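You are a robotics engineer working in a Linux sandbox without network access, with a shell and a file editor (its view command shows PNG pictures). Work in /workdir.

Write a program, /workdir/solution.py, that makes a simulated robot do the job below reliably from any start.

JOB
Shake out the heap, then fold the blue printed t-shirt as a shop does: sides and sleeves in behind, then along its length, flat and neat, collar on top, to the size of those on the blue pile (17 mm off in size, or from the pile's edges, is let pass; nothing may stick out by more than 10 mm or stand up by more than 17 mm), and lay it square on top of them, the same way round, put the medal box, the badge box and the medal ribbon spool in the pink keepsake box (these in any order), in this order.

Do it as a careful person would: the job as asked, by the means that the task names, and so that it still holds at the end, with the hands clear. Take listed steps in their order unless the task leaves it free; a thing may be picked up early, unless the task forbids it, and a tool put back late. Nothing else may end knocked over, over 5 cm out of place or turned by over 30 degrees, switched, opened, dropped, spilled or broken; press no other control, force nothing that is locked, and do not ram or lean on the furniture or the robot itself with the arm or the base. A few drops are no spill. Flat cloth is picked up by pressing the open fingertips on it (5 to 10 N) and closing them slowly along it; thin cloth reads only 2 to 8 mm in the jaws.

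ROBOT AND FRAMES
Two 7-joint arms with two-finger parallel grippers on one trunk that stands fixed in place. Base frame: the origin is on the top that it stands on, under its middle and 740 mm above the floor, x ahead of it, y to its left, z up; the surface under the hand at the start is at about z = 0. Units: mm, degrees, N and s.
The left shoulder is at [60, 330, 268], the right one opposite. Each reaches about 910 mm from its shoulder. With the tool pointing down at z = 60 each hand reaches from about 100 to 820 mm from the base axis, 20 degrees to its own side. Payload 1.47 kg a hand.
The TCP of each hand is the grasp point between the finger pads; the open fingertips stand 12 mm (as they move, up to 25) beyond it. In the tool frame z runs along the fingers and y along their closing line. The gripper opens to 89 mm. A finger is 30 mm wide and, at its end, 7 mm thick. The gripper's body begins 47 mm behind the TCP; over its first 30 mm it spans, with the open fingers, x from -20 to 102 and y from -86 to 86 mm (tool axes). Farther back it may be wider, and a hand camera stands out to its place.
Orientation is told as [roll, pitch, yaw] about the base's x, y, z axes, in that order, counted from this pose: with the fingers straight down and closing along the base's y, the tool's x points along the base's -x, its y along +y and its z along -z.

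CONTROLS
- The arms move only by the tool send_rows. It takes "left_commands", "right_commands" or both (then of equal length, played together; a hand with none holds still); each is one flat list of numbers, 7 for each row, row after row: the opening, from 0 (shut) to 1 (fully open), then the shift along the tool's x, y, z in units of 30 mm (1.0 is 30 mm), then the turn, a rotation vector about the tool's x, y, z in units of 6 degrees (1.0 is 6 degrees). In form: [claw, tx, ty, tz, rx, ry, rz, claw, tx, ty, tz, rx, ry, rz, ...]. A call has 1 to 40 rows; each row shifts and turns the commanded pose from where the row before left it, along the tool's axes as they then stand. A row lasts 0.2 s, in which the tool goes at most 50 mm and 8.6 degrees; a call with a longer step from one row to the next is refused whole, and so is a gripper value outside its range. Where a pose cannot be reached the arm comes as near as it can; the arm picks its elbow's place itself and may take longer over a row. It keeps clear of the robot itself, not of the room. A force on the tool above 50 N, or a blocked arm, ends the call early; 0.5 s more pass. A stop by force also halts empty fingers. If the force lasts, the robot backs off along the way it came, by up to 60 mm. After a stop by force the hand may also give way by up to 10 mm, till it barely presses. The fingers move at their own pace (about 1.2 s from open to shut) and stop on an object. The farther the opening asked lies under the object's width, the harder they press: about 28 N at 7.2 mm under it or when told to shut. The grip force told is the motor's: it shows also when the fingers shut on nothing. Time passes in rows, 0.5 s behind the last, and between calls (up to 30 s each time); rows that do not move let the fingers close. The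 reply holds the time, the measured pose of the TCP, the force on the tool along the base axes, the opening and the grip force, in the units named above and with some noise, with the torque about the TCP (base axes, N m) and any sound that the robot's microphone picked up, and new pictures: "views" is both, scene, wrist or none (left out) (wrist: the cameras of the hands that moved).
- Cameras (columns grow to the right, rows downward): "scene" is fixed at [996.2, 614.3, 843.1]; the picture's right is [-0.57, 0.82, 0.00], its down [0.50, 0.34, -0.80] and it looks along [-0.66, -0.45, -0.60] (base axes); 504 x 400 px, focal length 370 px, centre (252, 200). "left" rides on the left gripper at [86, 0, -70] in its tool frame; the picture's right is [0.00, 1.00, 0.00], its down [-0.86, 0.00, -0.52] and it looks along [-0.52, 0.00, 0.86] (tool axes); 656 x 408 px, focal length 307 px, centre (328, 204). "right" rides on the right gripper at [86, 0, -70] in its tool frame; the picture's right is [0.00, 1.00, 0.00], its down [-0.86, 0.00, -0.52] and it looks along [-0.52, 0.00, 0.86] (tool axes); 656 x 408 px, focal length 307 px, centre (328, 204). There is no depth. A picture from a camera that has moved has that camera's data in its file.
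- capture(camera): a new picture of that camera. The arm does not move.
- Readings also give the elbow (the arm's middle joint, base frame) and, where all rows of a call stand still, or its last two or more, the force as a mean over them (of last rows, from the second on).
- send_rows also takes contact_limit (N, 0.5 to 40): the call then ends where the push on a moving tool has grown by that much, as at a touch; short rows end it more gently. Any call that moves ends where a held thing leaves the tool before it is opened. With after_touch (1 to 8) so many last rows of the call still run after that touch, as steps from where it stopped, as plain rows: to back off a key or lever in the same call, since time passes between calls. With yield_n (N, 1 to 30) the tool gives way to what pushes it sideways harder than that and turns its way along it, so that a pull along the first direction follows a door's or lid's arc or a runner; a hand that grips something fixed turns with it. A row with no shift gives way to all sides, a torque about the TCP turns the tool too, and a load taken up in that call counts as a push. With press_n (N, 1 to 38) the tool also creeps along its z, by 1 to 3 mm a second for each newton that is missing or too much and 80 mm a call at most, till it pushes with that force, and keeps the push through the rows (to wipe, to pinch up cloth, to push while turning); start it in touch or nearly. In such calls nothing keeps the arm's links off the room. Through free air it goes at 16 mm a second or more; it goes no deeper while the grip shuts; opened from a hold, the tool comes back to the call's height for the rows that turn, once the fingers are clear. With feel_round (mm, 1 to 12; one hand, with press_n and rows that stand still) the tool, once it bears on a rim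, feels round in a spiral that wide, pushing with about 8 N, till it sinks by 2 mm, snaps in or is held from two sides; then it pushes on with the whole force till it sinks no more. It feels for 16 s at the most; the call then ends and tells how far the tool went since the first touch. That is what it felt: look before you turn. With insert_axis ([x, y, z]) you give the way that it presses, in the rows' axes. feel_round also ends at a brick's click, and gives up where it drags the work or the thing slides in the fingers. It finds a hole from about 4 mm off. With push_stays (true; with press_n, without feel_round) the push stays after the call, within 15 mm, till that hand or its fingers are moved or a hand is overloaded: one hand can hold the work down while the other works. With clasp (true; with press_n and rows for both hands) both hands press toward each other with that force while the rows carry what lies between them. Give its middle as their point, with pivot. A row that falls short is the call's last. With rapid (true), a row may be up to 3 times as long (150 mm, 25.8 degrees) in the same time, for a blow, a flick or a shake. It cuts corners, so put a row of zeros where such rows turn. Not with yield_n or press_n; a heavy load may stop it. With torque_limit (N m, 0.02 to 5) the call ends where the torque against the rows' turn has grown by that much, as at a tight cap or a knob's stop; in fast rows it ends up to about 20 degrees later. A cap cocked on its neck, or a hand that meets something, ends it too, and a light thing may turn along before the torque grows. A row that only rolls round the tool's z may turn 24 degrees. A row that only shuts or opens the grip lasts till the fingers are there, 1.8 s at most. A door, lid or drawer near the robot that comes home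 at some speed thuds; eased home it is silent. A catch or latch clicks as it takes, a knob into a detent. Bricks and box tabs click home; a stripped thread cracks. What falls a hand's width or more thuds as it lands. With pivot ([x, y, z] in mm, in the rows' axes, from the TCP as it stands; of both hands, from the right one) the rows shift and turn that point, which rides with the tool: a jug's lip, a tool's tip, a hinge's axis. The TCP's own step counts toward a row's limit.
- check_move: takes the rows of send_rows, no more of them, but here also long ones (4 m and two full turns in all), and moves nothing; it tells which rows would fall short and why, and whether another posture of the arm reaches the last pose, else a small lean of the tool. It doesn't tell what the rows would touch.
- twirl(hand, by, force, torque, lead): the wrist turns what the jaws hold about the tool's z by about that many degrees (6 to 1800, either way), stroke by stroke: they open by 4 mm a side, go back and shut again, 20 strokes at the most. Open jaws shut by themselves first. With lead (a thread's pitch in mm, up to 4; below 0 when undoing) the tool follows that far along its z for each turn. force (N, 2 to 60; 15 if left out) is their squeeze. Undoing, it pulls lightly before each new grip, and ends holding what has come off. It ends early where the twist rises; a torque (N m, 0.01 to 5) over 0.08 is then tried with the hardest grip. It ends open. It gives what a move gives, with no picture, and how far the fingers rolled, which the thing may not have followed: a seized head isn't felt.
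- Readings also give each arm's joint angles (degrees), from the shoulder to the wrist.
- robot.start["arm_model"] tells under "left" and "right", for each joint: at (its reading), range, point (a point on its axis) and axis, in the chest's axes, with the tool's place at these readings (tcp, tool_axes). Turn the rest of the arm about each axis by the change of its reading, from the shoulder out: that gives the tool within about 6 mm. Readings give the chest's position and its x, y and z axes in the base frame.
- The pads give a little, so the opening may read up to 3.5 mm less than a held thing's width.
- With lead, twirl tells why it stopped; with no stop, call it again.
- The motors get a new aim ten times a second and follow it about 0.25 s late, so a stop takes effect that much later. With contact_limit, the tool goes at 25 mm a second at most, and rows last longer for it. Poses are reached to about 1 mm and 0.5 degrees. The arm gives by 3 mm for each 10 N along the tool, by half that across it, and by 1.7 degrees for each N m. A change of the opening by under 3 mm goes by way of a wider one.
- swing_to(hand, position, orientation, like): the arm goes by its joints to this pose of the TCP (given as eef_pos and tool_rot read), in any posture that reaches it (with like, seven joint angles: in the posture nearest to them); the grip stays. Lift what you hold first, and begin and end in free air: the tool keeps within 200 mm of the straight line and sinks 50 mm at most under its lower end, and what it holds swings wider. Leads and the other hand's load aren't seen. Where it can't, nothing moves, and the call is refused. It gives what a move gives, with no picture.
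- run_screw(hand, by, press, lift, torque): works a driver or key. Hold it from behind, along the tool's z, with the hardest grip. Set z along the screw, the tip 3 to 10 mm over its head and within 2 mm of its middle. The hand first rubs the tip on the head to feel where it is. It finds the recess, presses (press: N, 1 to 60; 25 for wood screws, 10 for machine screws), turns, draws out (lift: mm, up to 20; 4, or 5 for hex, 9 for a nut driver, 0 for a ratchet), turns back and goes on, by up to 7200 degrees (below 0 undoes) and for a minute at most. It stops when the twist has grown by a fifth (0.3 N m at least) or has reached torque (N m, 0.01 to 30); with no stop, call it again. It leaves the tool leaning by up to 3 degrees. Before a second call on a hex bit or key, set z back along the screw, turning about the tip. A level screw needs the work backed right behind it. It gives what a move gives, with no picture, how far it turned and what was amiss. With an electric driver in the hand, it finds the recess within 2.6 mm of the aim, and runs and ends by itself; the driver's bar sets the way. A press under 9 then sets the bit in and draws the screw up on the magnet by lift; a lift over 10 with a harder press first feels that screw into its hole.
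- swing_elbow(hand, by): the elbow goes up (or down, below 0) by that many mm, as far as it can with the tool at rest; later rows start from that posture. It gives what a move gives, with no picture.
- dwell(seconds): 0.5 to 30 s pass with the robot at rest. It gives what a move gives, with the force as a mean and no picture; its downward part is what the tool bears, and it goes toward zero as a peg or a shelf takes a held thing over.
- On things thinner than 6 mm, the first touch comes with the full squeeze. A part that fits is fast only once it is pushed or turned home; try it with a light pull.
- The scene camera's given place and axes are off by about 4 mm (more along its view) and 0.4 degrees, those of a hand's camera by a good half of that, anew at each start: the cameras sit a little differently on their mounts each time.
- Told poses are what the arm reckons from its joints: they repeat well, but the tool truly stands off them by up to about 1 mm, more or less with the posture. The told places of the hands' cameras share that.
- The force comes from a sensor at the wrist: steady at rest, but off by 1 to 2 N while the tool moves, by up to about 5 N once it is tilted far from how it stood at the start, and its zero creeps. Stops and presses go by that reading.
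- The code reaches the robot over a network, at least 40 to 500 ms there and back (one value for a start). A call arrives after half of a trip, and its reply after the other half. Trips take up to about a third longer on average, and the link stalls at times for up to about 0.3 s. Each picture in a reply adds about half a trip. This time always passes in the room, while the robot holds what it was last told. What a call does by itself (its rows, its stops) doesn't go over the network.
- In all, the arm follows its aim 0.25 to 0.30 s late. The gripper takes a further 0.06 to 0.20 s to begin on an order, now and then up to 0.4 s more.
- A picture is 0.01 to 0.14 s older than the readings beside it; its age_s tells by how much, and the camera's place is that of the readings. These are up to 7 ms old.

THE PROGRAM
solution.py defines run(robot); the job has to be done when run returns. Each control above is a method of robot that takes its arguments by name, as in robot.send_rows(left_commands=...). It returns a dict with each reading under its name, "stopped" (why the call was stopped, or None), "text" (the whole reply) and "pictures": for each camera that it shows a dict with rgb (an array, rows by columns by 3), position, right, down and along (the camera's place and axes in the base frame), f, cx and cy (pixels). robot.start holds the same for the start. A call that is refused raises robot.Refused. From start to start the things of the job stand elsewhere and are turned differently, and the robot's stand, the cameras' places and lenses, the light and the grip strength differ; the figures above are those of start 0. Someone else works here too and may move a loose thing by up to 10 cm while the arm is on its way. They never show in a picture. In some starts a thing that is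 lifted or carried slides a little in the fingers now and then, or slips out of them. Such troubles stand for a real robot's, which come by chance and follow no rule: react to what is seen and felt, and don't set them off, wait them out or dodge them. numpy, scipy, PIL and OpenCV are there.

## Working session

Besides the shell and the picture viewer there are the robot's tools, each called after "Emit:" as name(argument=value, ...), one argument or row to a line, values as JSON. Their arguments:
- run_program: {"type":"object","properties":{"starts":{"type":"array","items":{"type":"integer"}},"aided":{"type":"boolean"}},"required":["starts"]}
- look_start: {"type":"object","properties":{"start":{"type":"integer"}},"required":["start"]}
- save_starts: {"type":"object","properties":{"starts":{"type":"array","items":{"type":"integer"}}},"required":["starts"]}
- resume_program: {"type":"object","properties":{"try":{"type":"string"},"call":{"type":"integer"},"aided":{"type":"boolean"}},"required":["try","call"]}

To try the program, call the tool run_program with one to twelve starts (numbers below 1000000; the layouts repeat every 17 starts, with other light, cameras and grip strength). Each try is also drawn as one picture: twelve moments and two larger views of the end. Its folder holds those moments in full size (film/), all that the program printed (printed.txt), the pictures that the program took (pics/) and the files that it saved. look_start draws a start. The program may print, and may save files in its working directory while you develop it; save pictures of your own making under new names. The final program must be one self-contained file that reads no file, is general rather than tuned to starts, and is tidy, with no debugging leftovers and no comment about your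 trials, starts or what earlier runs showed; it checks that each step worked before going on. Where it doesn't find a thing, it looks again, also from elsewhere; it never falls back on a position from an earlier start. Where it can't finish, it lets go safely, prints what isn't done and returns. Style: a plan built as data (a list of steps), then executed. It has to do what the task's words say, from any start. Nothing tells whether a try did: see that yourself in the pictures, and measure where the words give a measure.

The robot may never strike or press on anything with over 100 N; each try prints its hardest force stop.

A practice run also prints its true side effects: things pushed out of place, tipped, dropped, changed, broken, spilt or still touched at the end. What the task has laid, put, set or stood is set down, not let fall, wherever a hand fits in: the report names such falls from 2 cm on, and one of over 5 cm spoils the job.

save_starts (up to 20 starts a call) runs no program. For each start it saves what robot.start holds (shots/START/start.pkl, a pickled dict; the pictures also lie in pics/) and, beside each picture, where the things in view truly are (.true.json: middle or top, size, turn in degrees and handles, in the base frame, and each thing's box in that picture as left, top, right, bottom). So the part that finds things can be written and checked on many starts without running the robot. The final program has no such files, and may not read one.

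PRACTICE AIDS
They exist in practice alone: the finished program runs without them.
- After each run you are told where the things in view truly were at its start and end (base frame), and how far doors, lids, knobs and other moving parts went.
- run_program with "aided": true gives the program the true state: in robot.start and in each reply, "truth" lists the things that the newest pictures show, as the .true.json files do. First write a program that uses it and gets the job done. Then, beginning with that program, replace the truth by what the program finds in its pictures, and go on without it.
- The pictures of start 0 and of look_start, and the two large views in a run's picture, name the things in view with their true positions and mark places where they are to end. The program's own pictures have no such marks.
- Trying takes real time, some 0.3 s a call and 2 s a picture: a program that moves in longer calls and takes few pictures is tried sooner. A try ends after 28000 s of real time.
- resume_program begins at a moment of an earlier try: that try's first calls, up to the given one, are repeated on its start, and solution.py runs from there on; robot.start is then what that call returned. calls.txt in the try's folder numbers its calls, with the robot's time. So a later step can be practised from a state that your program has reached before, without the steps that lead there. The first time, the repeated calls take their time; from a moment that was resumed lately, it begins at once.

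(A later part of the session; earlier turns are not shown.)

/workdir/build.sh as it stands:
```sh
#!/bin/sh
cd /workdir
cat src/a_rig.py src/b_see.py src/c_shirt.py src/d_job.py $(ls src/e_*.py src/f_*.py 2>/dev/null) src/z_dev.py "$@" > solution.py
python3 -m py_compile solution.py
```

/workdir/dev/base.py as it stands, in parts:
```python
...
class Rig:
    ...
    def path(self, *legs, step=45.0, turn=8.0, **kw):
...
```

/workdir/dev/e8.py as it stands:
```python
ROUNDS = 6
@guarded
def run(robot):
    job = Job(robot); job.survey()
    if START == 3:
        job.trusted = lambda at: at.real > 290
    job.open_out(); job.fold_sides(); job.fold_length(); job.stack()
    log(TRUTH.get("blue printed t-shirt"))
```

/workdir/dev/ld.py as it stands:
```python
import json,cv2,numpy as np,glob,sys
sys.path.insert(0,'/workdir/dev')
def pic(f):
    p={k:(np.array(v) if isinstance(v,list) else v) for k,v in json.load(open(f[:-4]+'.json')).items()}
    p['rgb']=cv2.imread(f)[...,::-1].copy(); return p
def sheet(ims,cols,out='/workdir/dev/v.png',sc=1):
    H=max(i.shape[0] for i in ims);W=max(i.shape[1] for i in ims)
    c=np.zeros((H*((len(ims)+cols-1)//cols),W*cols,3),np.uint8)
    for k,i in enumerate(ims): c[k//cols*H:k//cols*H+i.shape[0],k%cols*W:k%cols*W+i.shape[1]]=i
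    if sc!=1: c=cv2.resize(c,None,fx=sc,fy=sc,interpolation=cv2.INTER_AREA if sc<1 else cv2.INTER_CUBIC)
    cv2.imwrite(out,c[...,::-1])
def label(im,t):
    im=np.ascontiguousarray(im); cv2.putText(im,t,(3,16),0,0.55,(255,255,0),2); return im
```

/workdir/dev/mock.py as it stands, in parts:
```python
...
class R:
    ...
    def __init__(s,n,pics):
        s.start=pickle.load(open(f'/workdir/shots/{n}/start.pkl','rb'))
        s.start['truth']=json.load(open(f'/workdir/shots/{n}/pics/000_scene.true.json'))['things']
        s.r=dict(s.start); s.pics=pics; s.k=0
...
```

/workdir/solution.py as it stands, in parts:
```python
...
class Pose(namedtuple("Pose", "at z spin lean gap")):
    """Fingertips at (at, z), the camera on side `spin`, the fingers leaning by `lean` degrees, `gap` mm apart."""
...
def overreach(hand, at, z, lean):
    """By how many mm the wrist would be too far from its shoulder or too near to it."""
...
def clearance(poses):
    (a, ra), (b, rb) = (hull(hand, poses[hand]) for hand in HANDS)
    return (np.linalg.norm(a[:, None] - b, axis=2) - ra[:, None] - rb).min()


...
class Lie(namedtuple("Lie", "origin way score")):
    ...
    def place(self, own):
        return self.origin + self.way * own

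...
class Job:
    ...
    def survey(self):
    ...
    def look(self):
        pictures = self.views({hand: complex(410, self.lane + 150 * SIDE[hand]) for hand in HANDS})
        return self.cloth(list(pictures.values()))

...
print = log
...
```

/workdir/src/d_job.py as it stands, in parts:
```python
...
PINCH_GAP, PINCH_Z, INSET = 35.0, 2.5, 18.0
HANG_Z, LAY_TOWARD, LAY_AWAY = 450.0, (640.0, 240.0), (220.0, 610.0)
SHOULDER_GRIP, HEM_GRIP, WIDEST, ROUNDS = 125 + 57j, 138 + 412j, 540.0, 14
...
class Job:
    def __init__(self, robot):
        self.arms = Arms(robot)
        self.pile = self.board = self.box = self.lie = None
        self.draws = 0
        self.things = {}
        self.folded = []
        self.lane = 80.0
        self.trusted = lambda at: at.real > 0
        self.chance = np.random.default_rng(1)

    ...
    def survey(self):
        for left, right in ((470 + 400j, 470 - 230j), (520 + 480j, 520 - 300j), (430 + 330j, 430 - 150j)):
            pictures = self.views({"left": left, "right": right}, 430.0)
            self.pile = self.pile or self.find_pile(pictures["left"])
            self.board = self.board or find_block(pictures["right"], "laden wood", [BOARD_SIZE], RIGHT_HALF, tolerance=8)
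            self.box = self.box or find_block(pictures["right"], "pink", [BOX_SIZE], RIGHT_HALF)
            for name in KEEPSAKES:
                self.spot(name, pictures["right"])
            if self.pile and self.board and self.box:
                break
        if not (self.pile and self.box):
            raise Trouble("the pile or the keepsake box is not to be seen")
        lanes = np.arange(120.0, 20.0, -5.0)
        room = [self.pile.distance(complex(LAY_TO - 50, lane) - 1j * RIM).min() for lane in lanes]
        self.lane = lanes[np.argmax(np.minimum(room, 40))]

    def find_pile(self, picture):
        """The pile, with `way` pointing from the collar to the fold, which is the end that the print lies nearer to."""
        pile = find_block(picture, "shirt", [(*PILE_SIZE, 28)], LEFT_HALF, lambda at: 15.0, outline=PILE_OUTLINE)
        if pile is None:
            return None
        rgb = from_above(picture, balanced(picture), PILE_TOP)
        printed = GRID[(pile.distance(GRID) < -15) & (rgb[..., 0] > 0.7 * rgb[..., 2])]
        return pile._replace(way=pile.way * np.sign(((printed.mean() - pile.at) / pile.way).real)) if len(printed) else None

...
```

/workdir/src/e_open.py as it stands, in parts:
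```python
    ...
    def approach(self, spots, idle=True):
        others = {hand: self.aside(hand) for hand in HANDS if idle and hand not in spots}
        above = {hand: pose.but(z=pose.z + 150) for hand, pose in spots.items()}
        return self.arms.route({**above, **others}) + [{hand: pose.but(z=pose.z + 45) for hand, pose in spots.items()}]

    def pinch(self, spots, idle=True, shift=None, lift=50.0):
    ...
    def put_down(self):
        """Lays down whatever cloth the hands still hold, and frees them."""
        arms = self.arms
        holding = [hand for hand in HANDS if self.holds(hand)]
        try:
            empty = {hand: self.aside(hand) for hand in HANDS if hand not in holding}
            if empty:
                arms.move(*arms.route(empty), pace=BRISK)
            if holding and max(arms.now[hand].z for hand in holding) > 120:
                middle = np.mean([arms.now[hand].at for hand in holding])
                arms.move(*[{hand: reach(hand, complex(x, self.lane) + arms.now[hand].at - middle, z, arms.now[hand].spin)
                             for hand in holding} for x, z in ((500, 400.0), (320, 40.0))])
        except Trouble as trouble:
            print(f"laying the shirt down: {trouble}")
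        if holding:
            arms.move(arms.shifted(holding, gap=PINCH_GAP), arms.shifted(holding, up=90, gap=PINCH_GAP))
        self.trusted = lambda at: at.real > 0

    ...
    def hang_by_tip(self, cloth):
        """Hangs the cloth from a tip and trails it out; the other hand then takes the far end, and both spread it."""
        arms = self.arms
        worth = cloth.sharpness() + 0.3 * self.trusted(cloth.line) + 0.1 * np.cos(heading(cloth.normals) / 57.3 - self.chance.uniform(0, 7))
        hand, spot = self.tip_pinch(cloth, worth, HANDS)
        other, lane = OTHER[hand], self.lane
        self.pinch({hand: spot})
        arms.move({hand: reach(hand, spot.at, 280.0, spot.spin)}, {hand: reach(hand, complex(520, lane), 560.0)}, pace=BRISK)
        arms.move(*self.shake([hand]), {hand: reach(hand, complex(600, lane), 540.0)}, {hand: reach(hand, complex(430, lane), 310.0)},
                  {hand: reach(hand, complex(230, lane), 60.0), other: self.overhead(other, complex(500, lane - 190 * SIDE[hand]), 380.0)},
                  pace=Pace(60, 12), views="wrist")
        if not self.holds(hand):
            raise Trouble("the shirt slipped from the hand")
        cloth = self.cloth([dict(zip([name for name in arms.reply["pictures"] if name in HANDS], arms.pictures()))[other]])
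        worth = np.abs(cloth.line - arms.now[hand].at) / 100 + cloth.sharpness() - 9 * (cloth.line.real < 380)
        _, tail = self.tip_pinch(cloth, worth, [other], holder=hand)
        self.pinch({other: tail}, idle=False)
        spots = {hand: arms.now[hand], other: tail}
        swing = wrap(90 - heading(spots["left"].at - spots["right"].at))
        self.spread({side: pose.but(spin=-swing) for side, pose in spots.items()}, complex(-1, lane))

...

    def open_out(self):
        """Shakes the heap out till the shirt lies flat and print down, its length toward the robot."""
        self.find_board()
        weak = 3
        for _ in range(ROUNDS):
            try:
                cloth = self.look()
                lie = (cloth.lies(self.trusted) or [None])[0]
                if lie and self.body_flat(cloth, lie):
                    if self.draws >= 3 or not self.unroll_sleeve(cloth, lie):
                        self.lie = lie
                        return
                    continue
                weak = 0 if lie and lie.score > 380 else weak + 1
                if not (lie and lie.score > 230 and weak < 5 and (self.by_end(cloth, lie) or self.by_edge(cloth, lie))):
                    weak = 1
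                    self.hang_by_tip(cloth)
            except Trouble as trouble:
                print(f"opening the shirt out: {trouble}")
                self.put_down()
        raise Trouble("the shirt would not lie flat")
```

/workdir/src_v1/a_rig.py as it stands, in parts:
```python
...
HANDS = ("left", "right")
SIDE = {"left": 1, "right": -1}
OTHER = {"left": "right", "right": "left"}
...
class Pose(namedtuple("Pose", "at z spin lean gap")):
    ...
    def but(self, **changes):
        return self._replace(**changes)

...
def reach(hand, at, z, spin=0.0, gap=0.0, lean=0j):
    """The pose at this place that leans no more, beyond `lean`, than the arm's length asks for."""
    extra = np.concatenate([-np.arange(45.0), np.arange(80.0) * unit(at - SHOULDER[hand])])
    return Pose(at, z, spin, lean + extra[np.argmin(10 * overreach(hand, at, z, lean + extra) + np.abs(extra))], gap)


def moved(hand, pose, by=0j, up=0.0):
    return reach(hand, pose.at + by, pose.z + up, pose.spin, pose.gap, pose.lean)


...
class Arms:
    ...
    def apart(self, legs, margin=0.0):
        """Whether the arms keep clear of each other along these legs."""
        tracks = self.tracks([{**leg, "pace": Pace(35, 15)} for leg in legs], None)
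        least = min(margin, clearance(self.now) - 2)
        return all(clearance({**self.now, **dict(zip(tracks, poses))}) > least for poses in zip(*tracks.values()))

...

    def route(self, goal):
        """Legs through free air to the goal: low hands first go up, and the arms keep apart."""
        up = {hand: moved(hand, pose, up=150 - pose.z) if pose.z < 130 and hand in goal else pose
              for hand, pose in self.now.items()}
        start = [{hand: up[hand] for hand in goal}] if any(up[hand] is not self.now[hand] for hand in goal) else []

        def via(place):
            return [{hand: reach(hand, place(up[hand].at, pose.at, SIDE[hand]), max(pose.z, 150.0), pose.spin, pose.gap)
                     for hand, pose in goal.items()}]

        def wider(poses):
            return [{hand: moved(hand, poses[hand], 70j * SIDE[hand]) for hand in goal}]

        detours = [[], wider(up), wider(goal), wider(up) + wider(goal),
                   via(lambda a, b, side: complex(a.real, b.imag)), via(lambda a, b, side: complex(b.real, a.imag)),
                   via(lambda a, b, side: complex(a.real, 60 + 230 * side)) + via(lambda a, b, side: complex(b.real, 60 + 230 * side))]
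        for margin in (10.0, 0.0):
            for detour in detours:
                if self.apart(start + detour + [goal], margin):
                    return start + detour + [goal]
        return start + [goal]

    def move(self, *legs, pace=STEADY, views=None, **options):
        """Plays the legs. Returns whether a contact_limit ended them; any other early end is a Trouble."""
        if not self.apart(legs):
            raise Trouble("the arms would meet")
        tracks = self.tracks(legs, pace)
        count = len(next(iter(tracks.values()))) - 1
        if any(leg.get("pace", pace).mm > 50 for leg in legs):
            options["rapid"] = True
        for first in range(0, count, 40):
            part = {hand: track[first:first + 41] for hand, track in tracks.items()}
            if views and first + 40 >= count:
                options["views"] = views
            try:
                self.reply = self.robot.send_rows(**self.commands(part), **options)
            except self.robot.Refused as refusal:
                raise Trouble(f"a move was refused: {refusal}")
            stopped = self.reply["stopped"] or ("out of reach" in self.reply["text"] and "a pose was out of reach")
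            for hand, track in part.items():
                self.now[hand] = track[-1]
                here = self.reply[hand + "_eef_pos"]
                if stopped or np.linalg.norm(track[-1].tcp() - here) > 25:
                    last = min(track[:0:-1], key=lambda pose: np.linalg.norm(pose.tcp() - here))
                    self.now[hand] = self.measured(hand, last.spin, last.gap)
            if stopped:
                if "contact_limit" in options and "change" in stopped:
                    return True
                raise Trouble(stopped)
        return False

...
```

```bash
cd /workdir && python3 - <<'EOF'
s=open('src/d_job.py').read()
a=s.index('        lanes = np.arange(120.0'); b=s.index('\n    def find_pile')
s=s[:a]+s[b:]
s=s.replace("        self.lane = 80.0\n","").replace("self.lane","LANE").replace("HANG_Z, LAY_TOWARD, LAY_AWAY = 450.0,","LANE, HANG_Z, LAY_TOWARD, LAY_AWAY = 80.0, 450.0,")
open('src/d_job.py','w').write(s)
s=open('src/e_open.py').read()
s=s.replace("other, lane = OTHER[hand], self.lane","other, lane = OTHER[hand], LANE").replace("self.lane","LANE")
open('src/e_open.py','w').write(s)
EOF
./build.sh dev/e8.py; R=runs/010_start4/pics; python3 dev/mock.py 4 3 $R/001 $R/001 $R/096 $R/096 $R/096 $R/096 $R/096 $R/096 dev/syn/strip dev/syn/pack; grep -v "^  #" /tmp/runs/mock_start4/log.txt | sed 's/own \[\[.*//' | cut -c1-170;  R=runs/010_start3/pics; python3 dev/mock.py 3 3 $R/001 $R/001 $R/065 $R/111 $R/111 $R/099 $R/088; cat /tmp/runs/mock_start3/log.txt | sed 's/own \[\[.*//' | cut -c1-170 | head -50
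```

```text
ok, robot time 12.8
Wed Dec 23 15:09:25 2026
LOOK 1 call 3 area 136264 
LIE [(754, -90), (500, -84), (447, -98)] [181,117] down missing 65 beyond 50
PINCH draw_aside l [310,-67] z2 spin -0 lean 0 own [183,130] r [588,-21] z2 spin -0 lean 0 own [136,408]
opening the shirt out: the arms would meet
laying the shirt down: the arms would meet
opening the shirt out: the arms would meet
laying the shirt down: the arms would meet
opening the shirt out: the arms would meet
laying the shirt down: the arms would meet
opening the shirt out: the arms would meet
laying the shirt down: the arms would meet
opening the shirt out: the arms would meet
laying the shirt down: the arms would meet
Traceback (most recent call last):
  File "/workdir/solution.py", line 1201, in run
    fn(SPY)
    ~~^^^^^
  File "/workdir/solution.py", line 1258, in run
    job.open_out(); job.fold_sides(); job.fold_length(); job.stack()
    ~~~~~~~~~~~~^^
  File "/workdir/solution.py", line 1064, in open_out
    raise Trouble("the shirt would not lie flat")
<run_path>.Trouble: the shirt would not lie flat

END t 12.8 wall 2
ok, robot time 76.0
Wed Dec 23 15:09:27 2026
  #1 survey:610 t3 w0 |l [460,400,453] F[0,0,0] g88.8 e26 |r [460,-230,453] F[0,0,0] g88.8 e90 
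  #2 find_board:657 t4 w1 |r [497,-176,403] F[0,0,0] g88.8 e90 
  #3 look:647 t5 w1 |l [400,230,473] F[0,0,0] g88.8 e26 |r [400,-70,473] F[0,0,0] g88.8 e90 
LOOK 1 call 3 area 119468 
LIE [(433, 85), (341, 99), (294, 107)] [585,98] down missing 126 beyond 19
  #4 check hold_for:873 every row is in reach
PINCH hang_from l [489,313] z2 spin -85 lean 0 own [206,113] r [519,-11] z2 spin -85 lean 0 own [-115,58]
  #5 pinch:796 t8 w2 |l [489,313,27] F[0,0,0] g34.92134831460674 e26 |r [519,-11,27] F[0,0,0] g34.92134831460674 e90 
  #6 pinch:802 t9 w2 |l [489,313,77] F[0,0,0] g3.0 e26 |r [519,-11,77] F[0,0,0] g3.0 e90 
  #7 spread:884 t11 w2 |l [470,209,475] F[0,0,0] g3.0 e26 |r [470,-109,475] F[0,0,0] g3.0 e90 
  #8 spread:890 t13 w2 |l [470,209,475] F[0,0,0] g3.0 e26 |r [470,-109,475] F[0,0,0] g3.0 e90 
  #9 spread:893 t18 w2 |l [610,260,39] F[0,0,0] g3.0 e26 |r [610,-60,39] F[0,0,0] g3.0 e90 
  #10 let_go:812 t19 w2 |l [654,260,119] F[0,0,0] g34.92134831460674 e26 |r [654,-60,119] F[0,0,0] g34.92134831460674 e90 
  #11 look:647 t21 w2 |l [400,230,473] F[0,0,0] g88.8 e26 |r [400,-70,473] F[0,0,0] g88.8 e90 
LOOK 2 call 11 area 90476 
LIE [(371, 126), (307, 57), (294, 66)] [486,186] down missing 164 beyond 11
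  #12 check hold_for:873 every row is in reach
PINCH hang_from l [248,286] z6 spin -28 lean 16 own [221,133] r [445,181] z2 spin -28 lean 0 own [20,35]
  #13 pinch:796 t24 w2 |l [254,282,30] F[0,0,0] g34.92134831460674 e26 |r [445,181,27] F[0,0,0] g34.92134831460674 e90 
  #14 pinch:802 t25 w2 |l [254,282,80] F[0,0,0] g3.0 e26 |r [445,181,77] F[0,0,0] g3.0 e90 
  #15 spread:884 t28 w2 |l [400,158,475] F[0,0,0] g3.0 e26 |r [400,-58,475] F[0,0,0] g3.0 e90 
  #16 spread:887 t34 w2 |l [400,308,475] F[0,0,0] g3.0 e26 |r [400,-208,475] F[0,0,0] g3.0 e90 
  #17 spread:889 t35 w2 |l [400,304,475] F[0,0,0] g3.0 e26 |r [400,-204,475] F[0,0,0] g3.0 e90 
  #18 spread:890 t37 w2 |l [400,304,475] F[0,0,0] g3.0 e26 |r [400,-204,475] F[0,0,0] g3.0 e90 
  #19 spread:893 t41 w2 |l [599,285,39] F[0,0,0] g3.0 e26 |r [599,-225,39] F[0,0,0] g3.0 e90 
  #20 let_go:812 t43 w2 |l [643,285,119] F[0,0,0] g34.92134831460674 e26 |r [643,-225,119] F[0,0,0] g34.92134831460674 e90 
  #21 look:647 t45 w2 |l [400,230,473] F[0,0,0] g88.8 e26 |r [400,-70,473] F[0,0,0] g88.8 e90 
LOOK 3 call 21 area 90476 
LIE [(371, 126), (307, 57), (294, 66)] [486,186] down missing 164 beyond 11
  #22 check hold_for:873 every row is in reach
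PINCH hang_from l [244,282] z6 spin -26 lean 16 own [220,139] r [445,181] z2 spin -26 lean 0 own [20,35]
  #23 pinch:796 t47 w3 |l [250,279,30] F[0,0,0] g34.92134831460674 e26 |r [445,181,27] F[0,0,0] g34.92134831460674 e90 
  #24 pinch:802 t48 w3 |l [250,279,80] F[0,0,0] g3.0 e26 |r [445,181,77] F[0,0,0] g3.0 e90 
  #25 spread:884 t51 w3 |l [400,159,475] F[0,0,0] g3.0 e26 |r [400,-59,475] F[0,0,0] g3.0 e90 
  #26 spread:887 t57 w3 |l [400,309,475] F[0,0,0] g3.0 e26 |r [400,-209,475] F[0,0,0] g3.0 e90 
  #27 spread:889 t58 w3 |l [400,305,475] F[0,0,0] g3.0 e26 |r [400,-205,475] F[0,0,0] g3.0 e90 
  #28 spread:890 t60 w3 |l [400,305,475] F[0,0,0] g3.0 e26 |r [400,-205,475] F[0,0,0] g3.0 e90 
  #29 spread:893 t64 w3 |l [599,285,39] F[0,0,0] g3.0 e26 |r [599,-227,39] F[0,0,0] g3.0 e90 
  #30 let_go:812 t66 w3 |l [643,285,119] F[0,0,0] g34.92134831460674 e26 |r [643,-227,119] F[0,0,0] g34.92134831460674 e90 
  #31 look:647 t68 w3 |l [400,230,473] F[0,0,0] g88.8 e26 |r [400,-70,473] F[0,0,0] g88.8 e90 
LOOK 4 call 31 area 116136 
LIE [(539, 88), (340, -1), (306, -113)] [640,110] down missing 133 beyond 0
  #32 check side_hold:1005 every row is in reach
PINCH draw_aside l [228,-15] z2 spin -2 lean 0 own [-138,408] r [461,-15] z2 spin -2 lean 0 own [-131,175]
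  #33 pinch:796 t71 w3 |l [228,-15,27] F[0,0,0] g34.92134831460674 e26 |r [461,-15,27] F[0,0,0] g34.92134831460674 e90 
  #34 pinch:802 t72 w3 |l [228,-15,43] F[0,0,0] g3.0 e26 |r [461,-15,43] F[0,0,0] g3.0 e90 
  #35 draw_aside:1019 t74 w3 |l [222,-205,37] F[0,0,0] g3.0 e26 |r [455,-205,37] F[0,0,0] g3.0 e90 
  #36 let_go:812 t76 w3 |l [221,-227,117] F[0,0,0] g34.92134831460674 e26 |r [454,-227,117] F[0,0,0] g34.92134831460674 e90 
opening the shirt out: the arms would meet
```

```bash
cd /workdir && python3 - <<'EOF'
s=open('src/a_rig.py').read()
a=s.index('    def route'); b=s.index('    def move(')
s=s[:a]+'''    def route(self, goal):
        """Legs through free air to the goal: low hands first go up, and the arms keep apart."""
        def raised(z):
            return {hand: moved(hand, self.now[hand], up=max(0.0, z - self.now[hand].z)) for hand in goal}

        def via(place, hands=HANDS):
            return [{hand: reach(hand, place(self.now[hand].at, pose.at, SIDE[hand]), max(pose.z, 150.0), pose.spin, pose.gap)
                     for hand, pose in goal.items() if hand in hands}]

        def wider(poses):
            return [{hand: moved(hand, poses[hand], 70j * SIDE[hand]) for hand in goal}]

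        def out(z):
            return [{hand: moved(hand, pose, 1j * (60 + 200 * SIDE[hand] - pose.at.imag)) for hand, pose in raised(z).items()}]

        low = min(self.now[hand].z for hand in goal) < 130
        start = [raised(150.0)] * low
        beside = via(lambda a, b, side: complex(b.real, 60 + 230 * side))
        detours = [start, start + wider(raised(150.0)), start + wider(goal), start + wider(raised(150.0)) + wider(goal),
                   start + via(lambda a, b, side: complex(a.real, b.imag)), start + via(lambda a, b, side: complex(b.real, a.imag)),
                   [raised(85.0)] * low + out(85.0), [raised(85.0)] * low + out(85.0) + beside]
        detours += [start + [{hand: goal[hand]}] for hand in goal]
        for margin in (10.0, 0.0):
            for detour in detours:
                if self.apart(detour + [goal], margin):
                    return detour + [goal]
        return start + [goal]

'''+s[b:]
open('src/a_rig.py','w').write(s)
s=open('src/e_open.py').read()
s=s.replace('''        above = {hand: pose.but(z=pose.z + 150) for hand, pose in spots.items()}
        return self.arms.route({**above, **others}) + [{hand: pose.but(z=pose.z + 45) for hand, pose in spots.items()}]
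''','''        near = {hand: pose.but(z=pose.z + 45) for hand, pose in spots.items()}
        for up in (150, 90):
            legs = self.arms.route({**{hand: pose.but(z=pose.z + up) for hand, pose in spots.items()}, **others}) + [near]
            if self.arms.apart(legs, 10.0):
                break
        return legs
''')
open('src/e_open.py','w').write(s)
EOF
./build.sh dev/e8.py; R=runs/010_start4/pics; python3 dev/mock.py 4 3 $R/001 $R/001 $R/096 $R/096 $R/096 $R/096 $R/096 $R/096 dev/syn/strip dev/syn/pack; grep -v "^  #" /tmp/runs/mock_start4/log.txt | sed 's/own \[\[.*//' | cut -c1-170
cat > dev/pol.py <<'EOF'
"""offline: what the policy would do at each recorded overhead look.  usage: pol.py COLS SCALE run_start[:n,n] ..."""
import sys,os,re,glob,runpy,pickle,json; sys.path.insert(0,'/workdir/dev')
from ld import *
import mock
def looks(d):
    """[(look number, picture prefix)] of the two-camera overhead looks"""
    pre=[f[:-9] for f in sorted(glob.glob(d+'/pics/*_left.png')) if os.path.exists(f[:-9]+'_right.png')]
    pre=[p for p in pre if abs(json.load(open(p+'_left.json'))['position'][1]-json.load(open(p+'_right.json'))['position'][1]-300)<15 and json.load(open(p+'_left.json'))['position'][2]>500 and json.load(open(p+'_right.json'))['position'][2]>500 and not p.endswith('000')]
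    return pre
if __name__=='__main__':
  cols=int(sys.argv[1]); sc=float(sys.argv[2]); ims=[]
  for a in sys.argv[3:]:
    d,_,sel=a.partition(':'); n=int(d.split('start')[1].split('_')[0]); d='/workdir/runs/'+d
    os.makedirs(f'/tmp/runs/pol_start{n}',exist_ok=True); os.chdir(f'/tmp/runs/pol_start{n}')
    G=runpy.run_path('/workdir/solution.py'); G=G['Job'].__init__.__globals__
    P=lambda p:{h:pic(p+f'_{h}.png') for h in ('left','right')}
    mock.W=3; r=mock.R(n%17,[P(d+'/pics/001')]); G['SPY']=G['Spy'](r); job=G['Job'](G['SPY']); job.survey(); job.things={}
    class Done(Exception): pass
    def pinch(spots,*a,**k):
        f=sys._getframe(1); who=f.f_code.co_name; lay=f.f_locals.get('lay')
        if who=='hang_from': who=f.f_back.f_code.co_name+(' W' if lay.real>0 else ' T')+f'{lay.imag:.0f}'
        if who=='draw_aside': who=f"draw {f.f_locals['distance']:.0f}"
        G['draw'](who,spots.items()); raise Done
    job.pinch=pinch; job.find_board=lambda:None
    for k,p in enumerate(looks(d)):
        if k==0 and not sel or sel and str(k) not in sel.split(','): continue
        r.pics=[P(p)]; job.trusted=(lambda at:at.real>285) if not os.environ.get('ALL') else (lambda at:at.real>0); job.draws=0; G['ROUNDS']=1; G['SHOT'][0]=k-1
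        src=job.open_out
        try: job.open_out(weak=0); G['draw']('READY')
        except Done: pass
        except G['Trouble']: G['draw']('TROUBLE')
        ims.append(cv2.imread('top%02d.png'%k)[...,::-1])
  sheet(ims,cols,sc=sc)
EOF
sed -i 's/    def open_out(self):/    def open_out(self, weak=5):/; /^        weak = 3$/d' src/e_open.py; ./build.sh dev/e8.py; time python3 dev/pol.py 7 0.8 010_start0 010_start1 010_start2 010_start3 010_start4 010_start5
```

```text
ok, robot time 0.0
Wed Dec 23 15:10:28 2026
Traceback (most recent call last):
  File "/workdir/solution.py", line 1211, in run
    fn(SPY)
    ~~^^^^^
  File "/workdir/solution.py", line 1265, in run
    job = Job(robot); job.survey()
                      ~~~~~~~~~~^^
  File "/workdir/solution.py", line 616, in survey
    pictures = self.views({"left": left, "right": right}, 430.0)
  File "/workdir/solution.py", line 611, in views
    self.arms.move(*self.arms.route(goal), pace=BRISK, views="wrist")
                    ~~~~~~~~~~~~~~~^^^^^^
  File "/workdir/solution.py", line 227, in route
    start = [raised(150.0)] * low
            ~~~~~~~~~~~~~~~~^~~~~
TypeError: can't multiply sequence by non-int of type 'numpy.bool'

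END t 0 wall 0Traceback (most recent call last):
  File "/workdir/dev/pol.py", line 17, in <module>
    mock.W=3; r=mock.R(n%17,[P(d+'/pics/001')]); G['SPY']=G['Spy'](r); job=G['Job'](G['SPY']); job.survey(); job.things={}
                                                                                               ~~~~~~~~~~^^
  File "/workdir/solution.py", line 616, in survey
    pictures = self.views({"left": left, "right": right}, 430.0)
  File "/workdir/solution.py", line 611, in views
    self.arms.move(*self.arms.route(goal), pace=BRISK, views="wrist")
                    ~~~~~~~~~~~~~~~^^^^^^
  File "/workdir/solution.py", line 227, in route
    start = [raised(150.0)] * low
            ~~~~~~~~~~~~~~~~^~~~~
TypeError: can't multiply sequence by non-int of type 'numpy.bool'

real	0m0.528s
user	0m0.496s
sys	0m0.040s
```

View /workdir/dev/v.png

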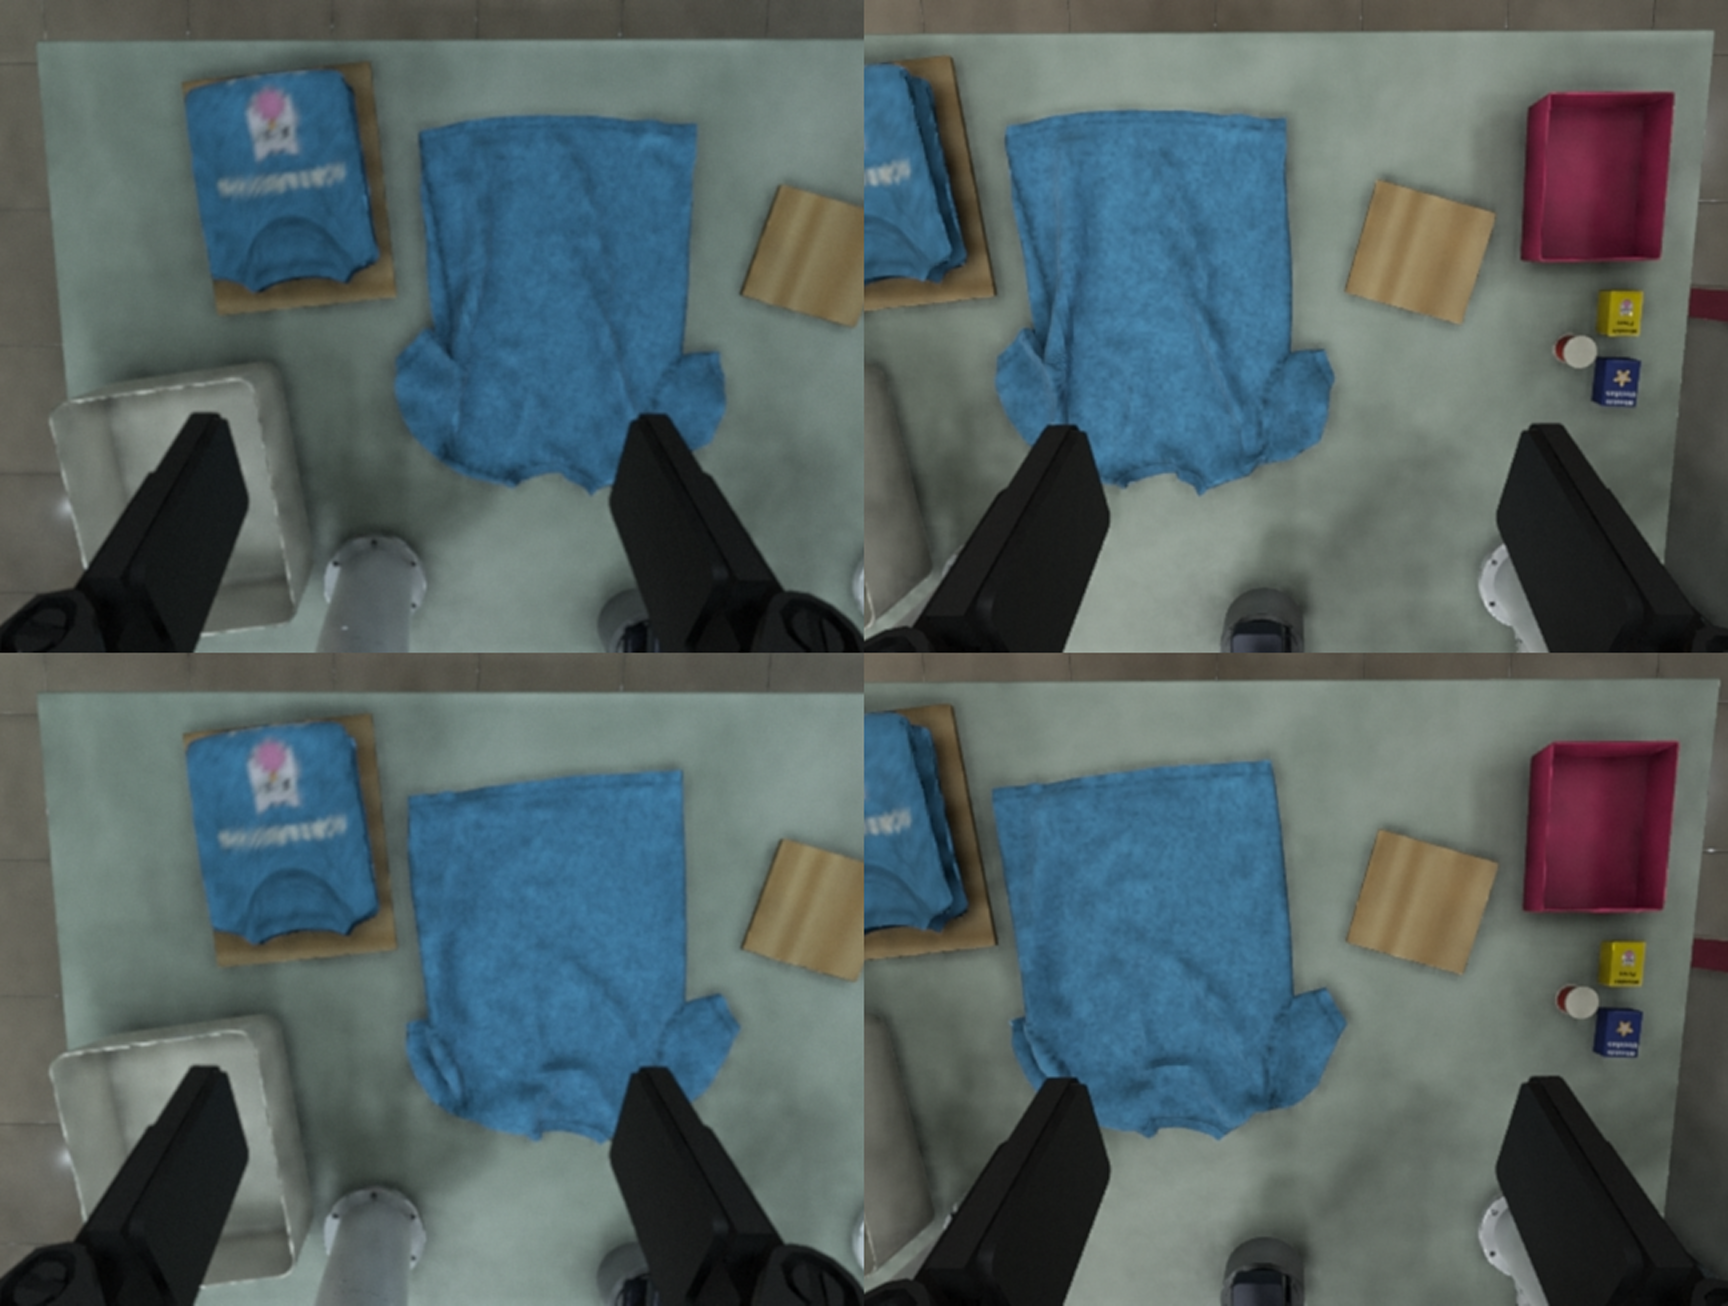

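```bash
cd /workdir && sed -i 's/low = min(self.now\[hand\].z for hand in goal) < 130/low = any(self.now[hand].z < 130 for hand in goal)/' src/a_rig.py && ./build.sh dev/e8.py; R=runs/010_start4/pics; python3 dev/mock.py 4 3 $R/001 $R/001 $R/096 $R/096 $R/096 $R/096 $R/096 $R/096 dev/syn/strip dev/syn/pack; grep -v "^  #" /tmp/runs/mock_start4/log.txt | sed 's/own \[\[.*//' | cut -c1-170 | grep -v "^LOOK"; time python3 dev/pol.py 7 0.75 010_start0 010_start1 010_start2 010_start3 010_start4 010_start5
```

```text
ok, robot time 39.4
Wed Dec 23 15:10:44 2026
LIE [(754, -90), (500, -84), (447, -98)] [181,117] down missing 65 beyond 50
PINCH draw_aside l [310,-67] z2 spin -0 lean 0 own [183,130] r [588,-21] z2 spin -0 lean 0 own [136,408]
LIE [(754, -90), (500, -84), (447, -98)] [181,117] down missing 65 beyond 50
PINCH draw_aside l [310,-67] z2 spin -0 lean 0 own [183,130] r [588,-21] z2 spin -0 lean 0 own [136,408]
LIE [(754, -90), (500, -84), (447, -98)] [181,117] down missing 65 beyond 50
PINCH draw_aside l [310,-67] z2 spin -0 lean 0 own [183,130] r [588,-21] z2 spin -0 lean 0 own [136,408]
LIE [(754, -90), (500, -84), (447, -98)] [181,117] down missing 65 beyond 50
LIE [(768, -90)] [180,117] down missing 65 beyond 50
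Traceback (most recent call last):
  File "/workdir/solution.py", line 1210, in run
    fn(SPY)
    ~~^^^^^
  File "/workdir/solution.py", line 1267, in run
    job.open_out(); job.fold_sides(); job.fold_length(); job.stack()
                    ~~~~~~~~~~~~~~^^
  File "/workdir/solution.py", line 1115, in fold_sides
    self.fold_side(side)
    ~~~~~~~~~~~~~~^^^^^^
  File "/workdir/solution.py", line 1108, in fold_side
    spots = self.side_hold(cloth, lie, side, (18.0, 8.0), lambda spots: self.arch(spots, inward, line, 14.0))
  File "/workdir/solution.py", line 1017, in side_hold
    raise Trouble("the shirt's side cannot be pinched")
<run_path>.Trouble: the shirt's side cannot be pinched

END t 39.4 wall 4
real	0m25.020s
user	0m23.312s
sys	0m0.936s
```

View /workdir/dev/v.png

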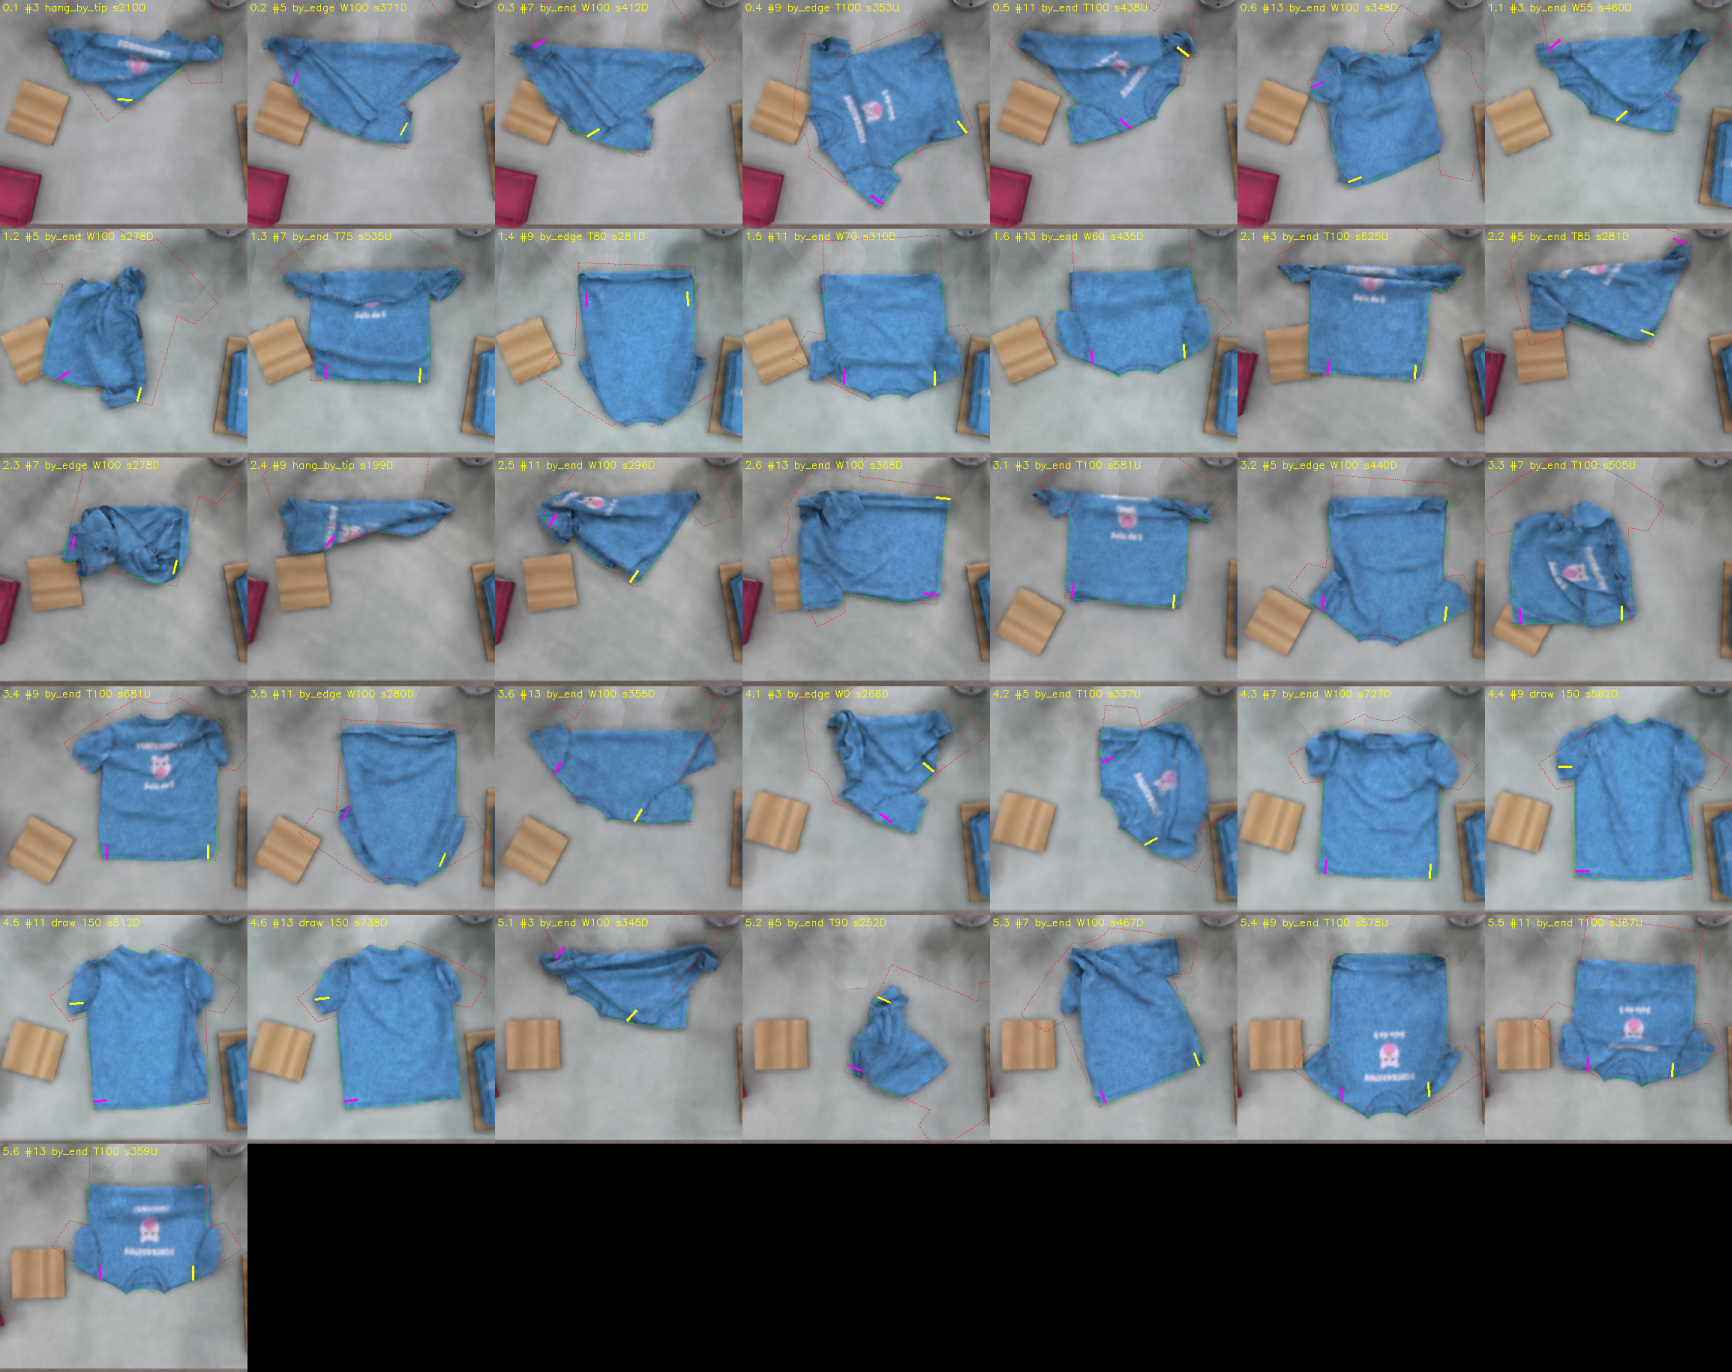

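```bash
cd /workdir && mkdir -p /tmp/runs/x_start4 && cd /tmp/runs/x_start4 && cat > /workdir/dev/g.py <<'EOF'
import sys,os,runpy; sys.path.insert(0,'/workdir/dev')
from ld import *
os.makedirs('/tmp/runs/x_start4',exist_ok=True); os.chdir('/tmp/runs/x_start4')
G=runpy.run_path('/workdir/solution.py'); G=G['Job'].__init__.__globals__
globals().update({k:v for k,v in G.items() if not k.startswith('__') and k!='print'})
EOF
python3 - <<'EOF'
import sys; sys.path.insert(0,'/workdir/dev')
from g import *
# clearance for side holds: near hand / far hand, various leans of the near hand toward the far side of its own shoulder
for name,near,far in (('left collar-near',310+300j,588+260j),('left collar-near lane50',310+280j,588+200j),('left collar-far',260+230j,530+310j),('right c-near',310-150j,588-60j),('right c-far',260-60j,530-150j)):
    out='left' if near.imag>80 else 'right'; inn=OTHER[out]
    for z in (2,50,90):
        print(name,z,[ (int(clearance({inn:Pose(near,z,0,l*1j*SIDE[out]+p,35),out:Pose(far,z,0,0j,35)})),int(overreach(inn,near,z,l*1j*SIDE[out]+p))) for l,p in ((0,0),(10,0),(20,0),(30,0),(0,10),(0,20))],
          'swapped',int(clearance({out:Pose(near,z,0,0j,35),inn:reach(inn,far,z,0,35)})),abs(reach(inn,far,z).lean).round())
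EOF
```

```text
left collar-near 2 [(45, 0), (51, 0), (76, 0), (112, 0), (78, 0), (117, 0)] swapped 106 24.0
left collar-near 50 [(27, 0), (35, 0), (63, 0), (101, 0), (57, 0), (92, 0)] swapped 106 24.0
left collar-near 90 [(10, 0), (21, 0), (51, 0), (92, 0), (35, 0), (67, 0)] swapped 106 24.0
left collar-near lane50 2 [(47, 0), (47, 0), (68, 0), (100, 0), (79, 0), (116, 0)] swapped 128 13.0
left collar-near lane50 50 [(29, 0), (31, 0), (54, 0), (89, 0), (56, 0), (91, 0)] swapped 128 13.0
left collar-near lane50 90 [(11, 0), (16, 0), (42, 0), (81, 0), (35, 0), (66, 0)] swapped 128 14.0
left collar-far 2 [(78, 0), (109, 0), (139, 0), (144, 0), (110, 0), (148, 0)] swapped 73 25.0
left collar-far 50 [(63, 0), (98, 0), (138, 0), (144, 0), (91, 0), (125, 0)] swapped 73 24.0
left collar-far 90 [(50, 0), (87, 0), (130, 0), (144, 0), (74, 0), (104, 0)] swapped 73 25.0
right c-near 2 [(39, 0), (53, 0), (81, 0), (116, 0), (71, 0), (110, 0)] swapped 141 0.0
right c-near 50 [(21, 0), (41, 0), (73, 0), (110, 0), (52, 0), (88, 0)] swapped 141 0.0
right c-near 90 [(6, 0), (31, 0), (65, 0), (104, 0), (35, 0), (69, 0)] swapped 141 0.0
right c-far 2 [(119, 0), (137, 0), (142, 0), (148, 0), (150, 0), (168, 0)] swapped 58 0.0
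right c-far 50 [(113, 0), (137, 0), (142, 0), (148, 0), (142, 0), (168, 0)] swapped 52 0.0
right c-far 90 [(108, 0), (137, 0), (142, 0), (148, 0), (134, 0), (164, 0)] swapped 48 0.0
```

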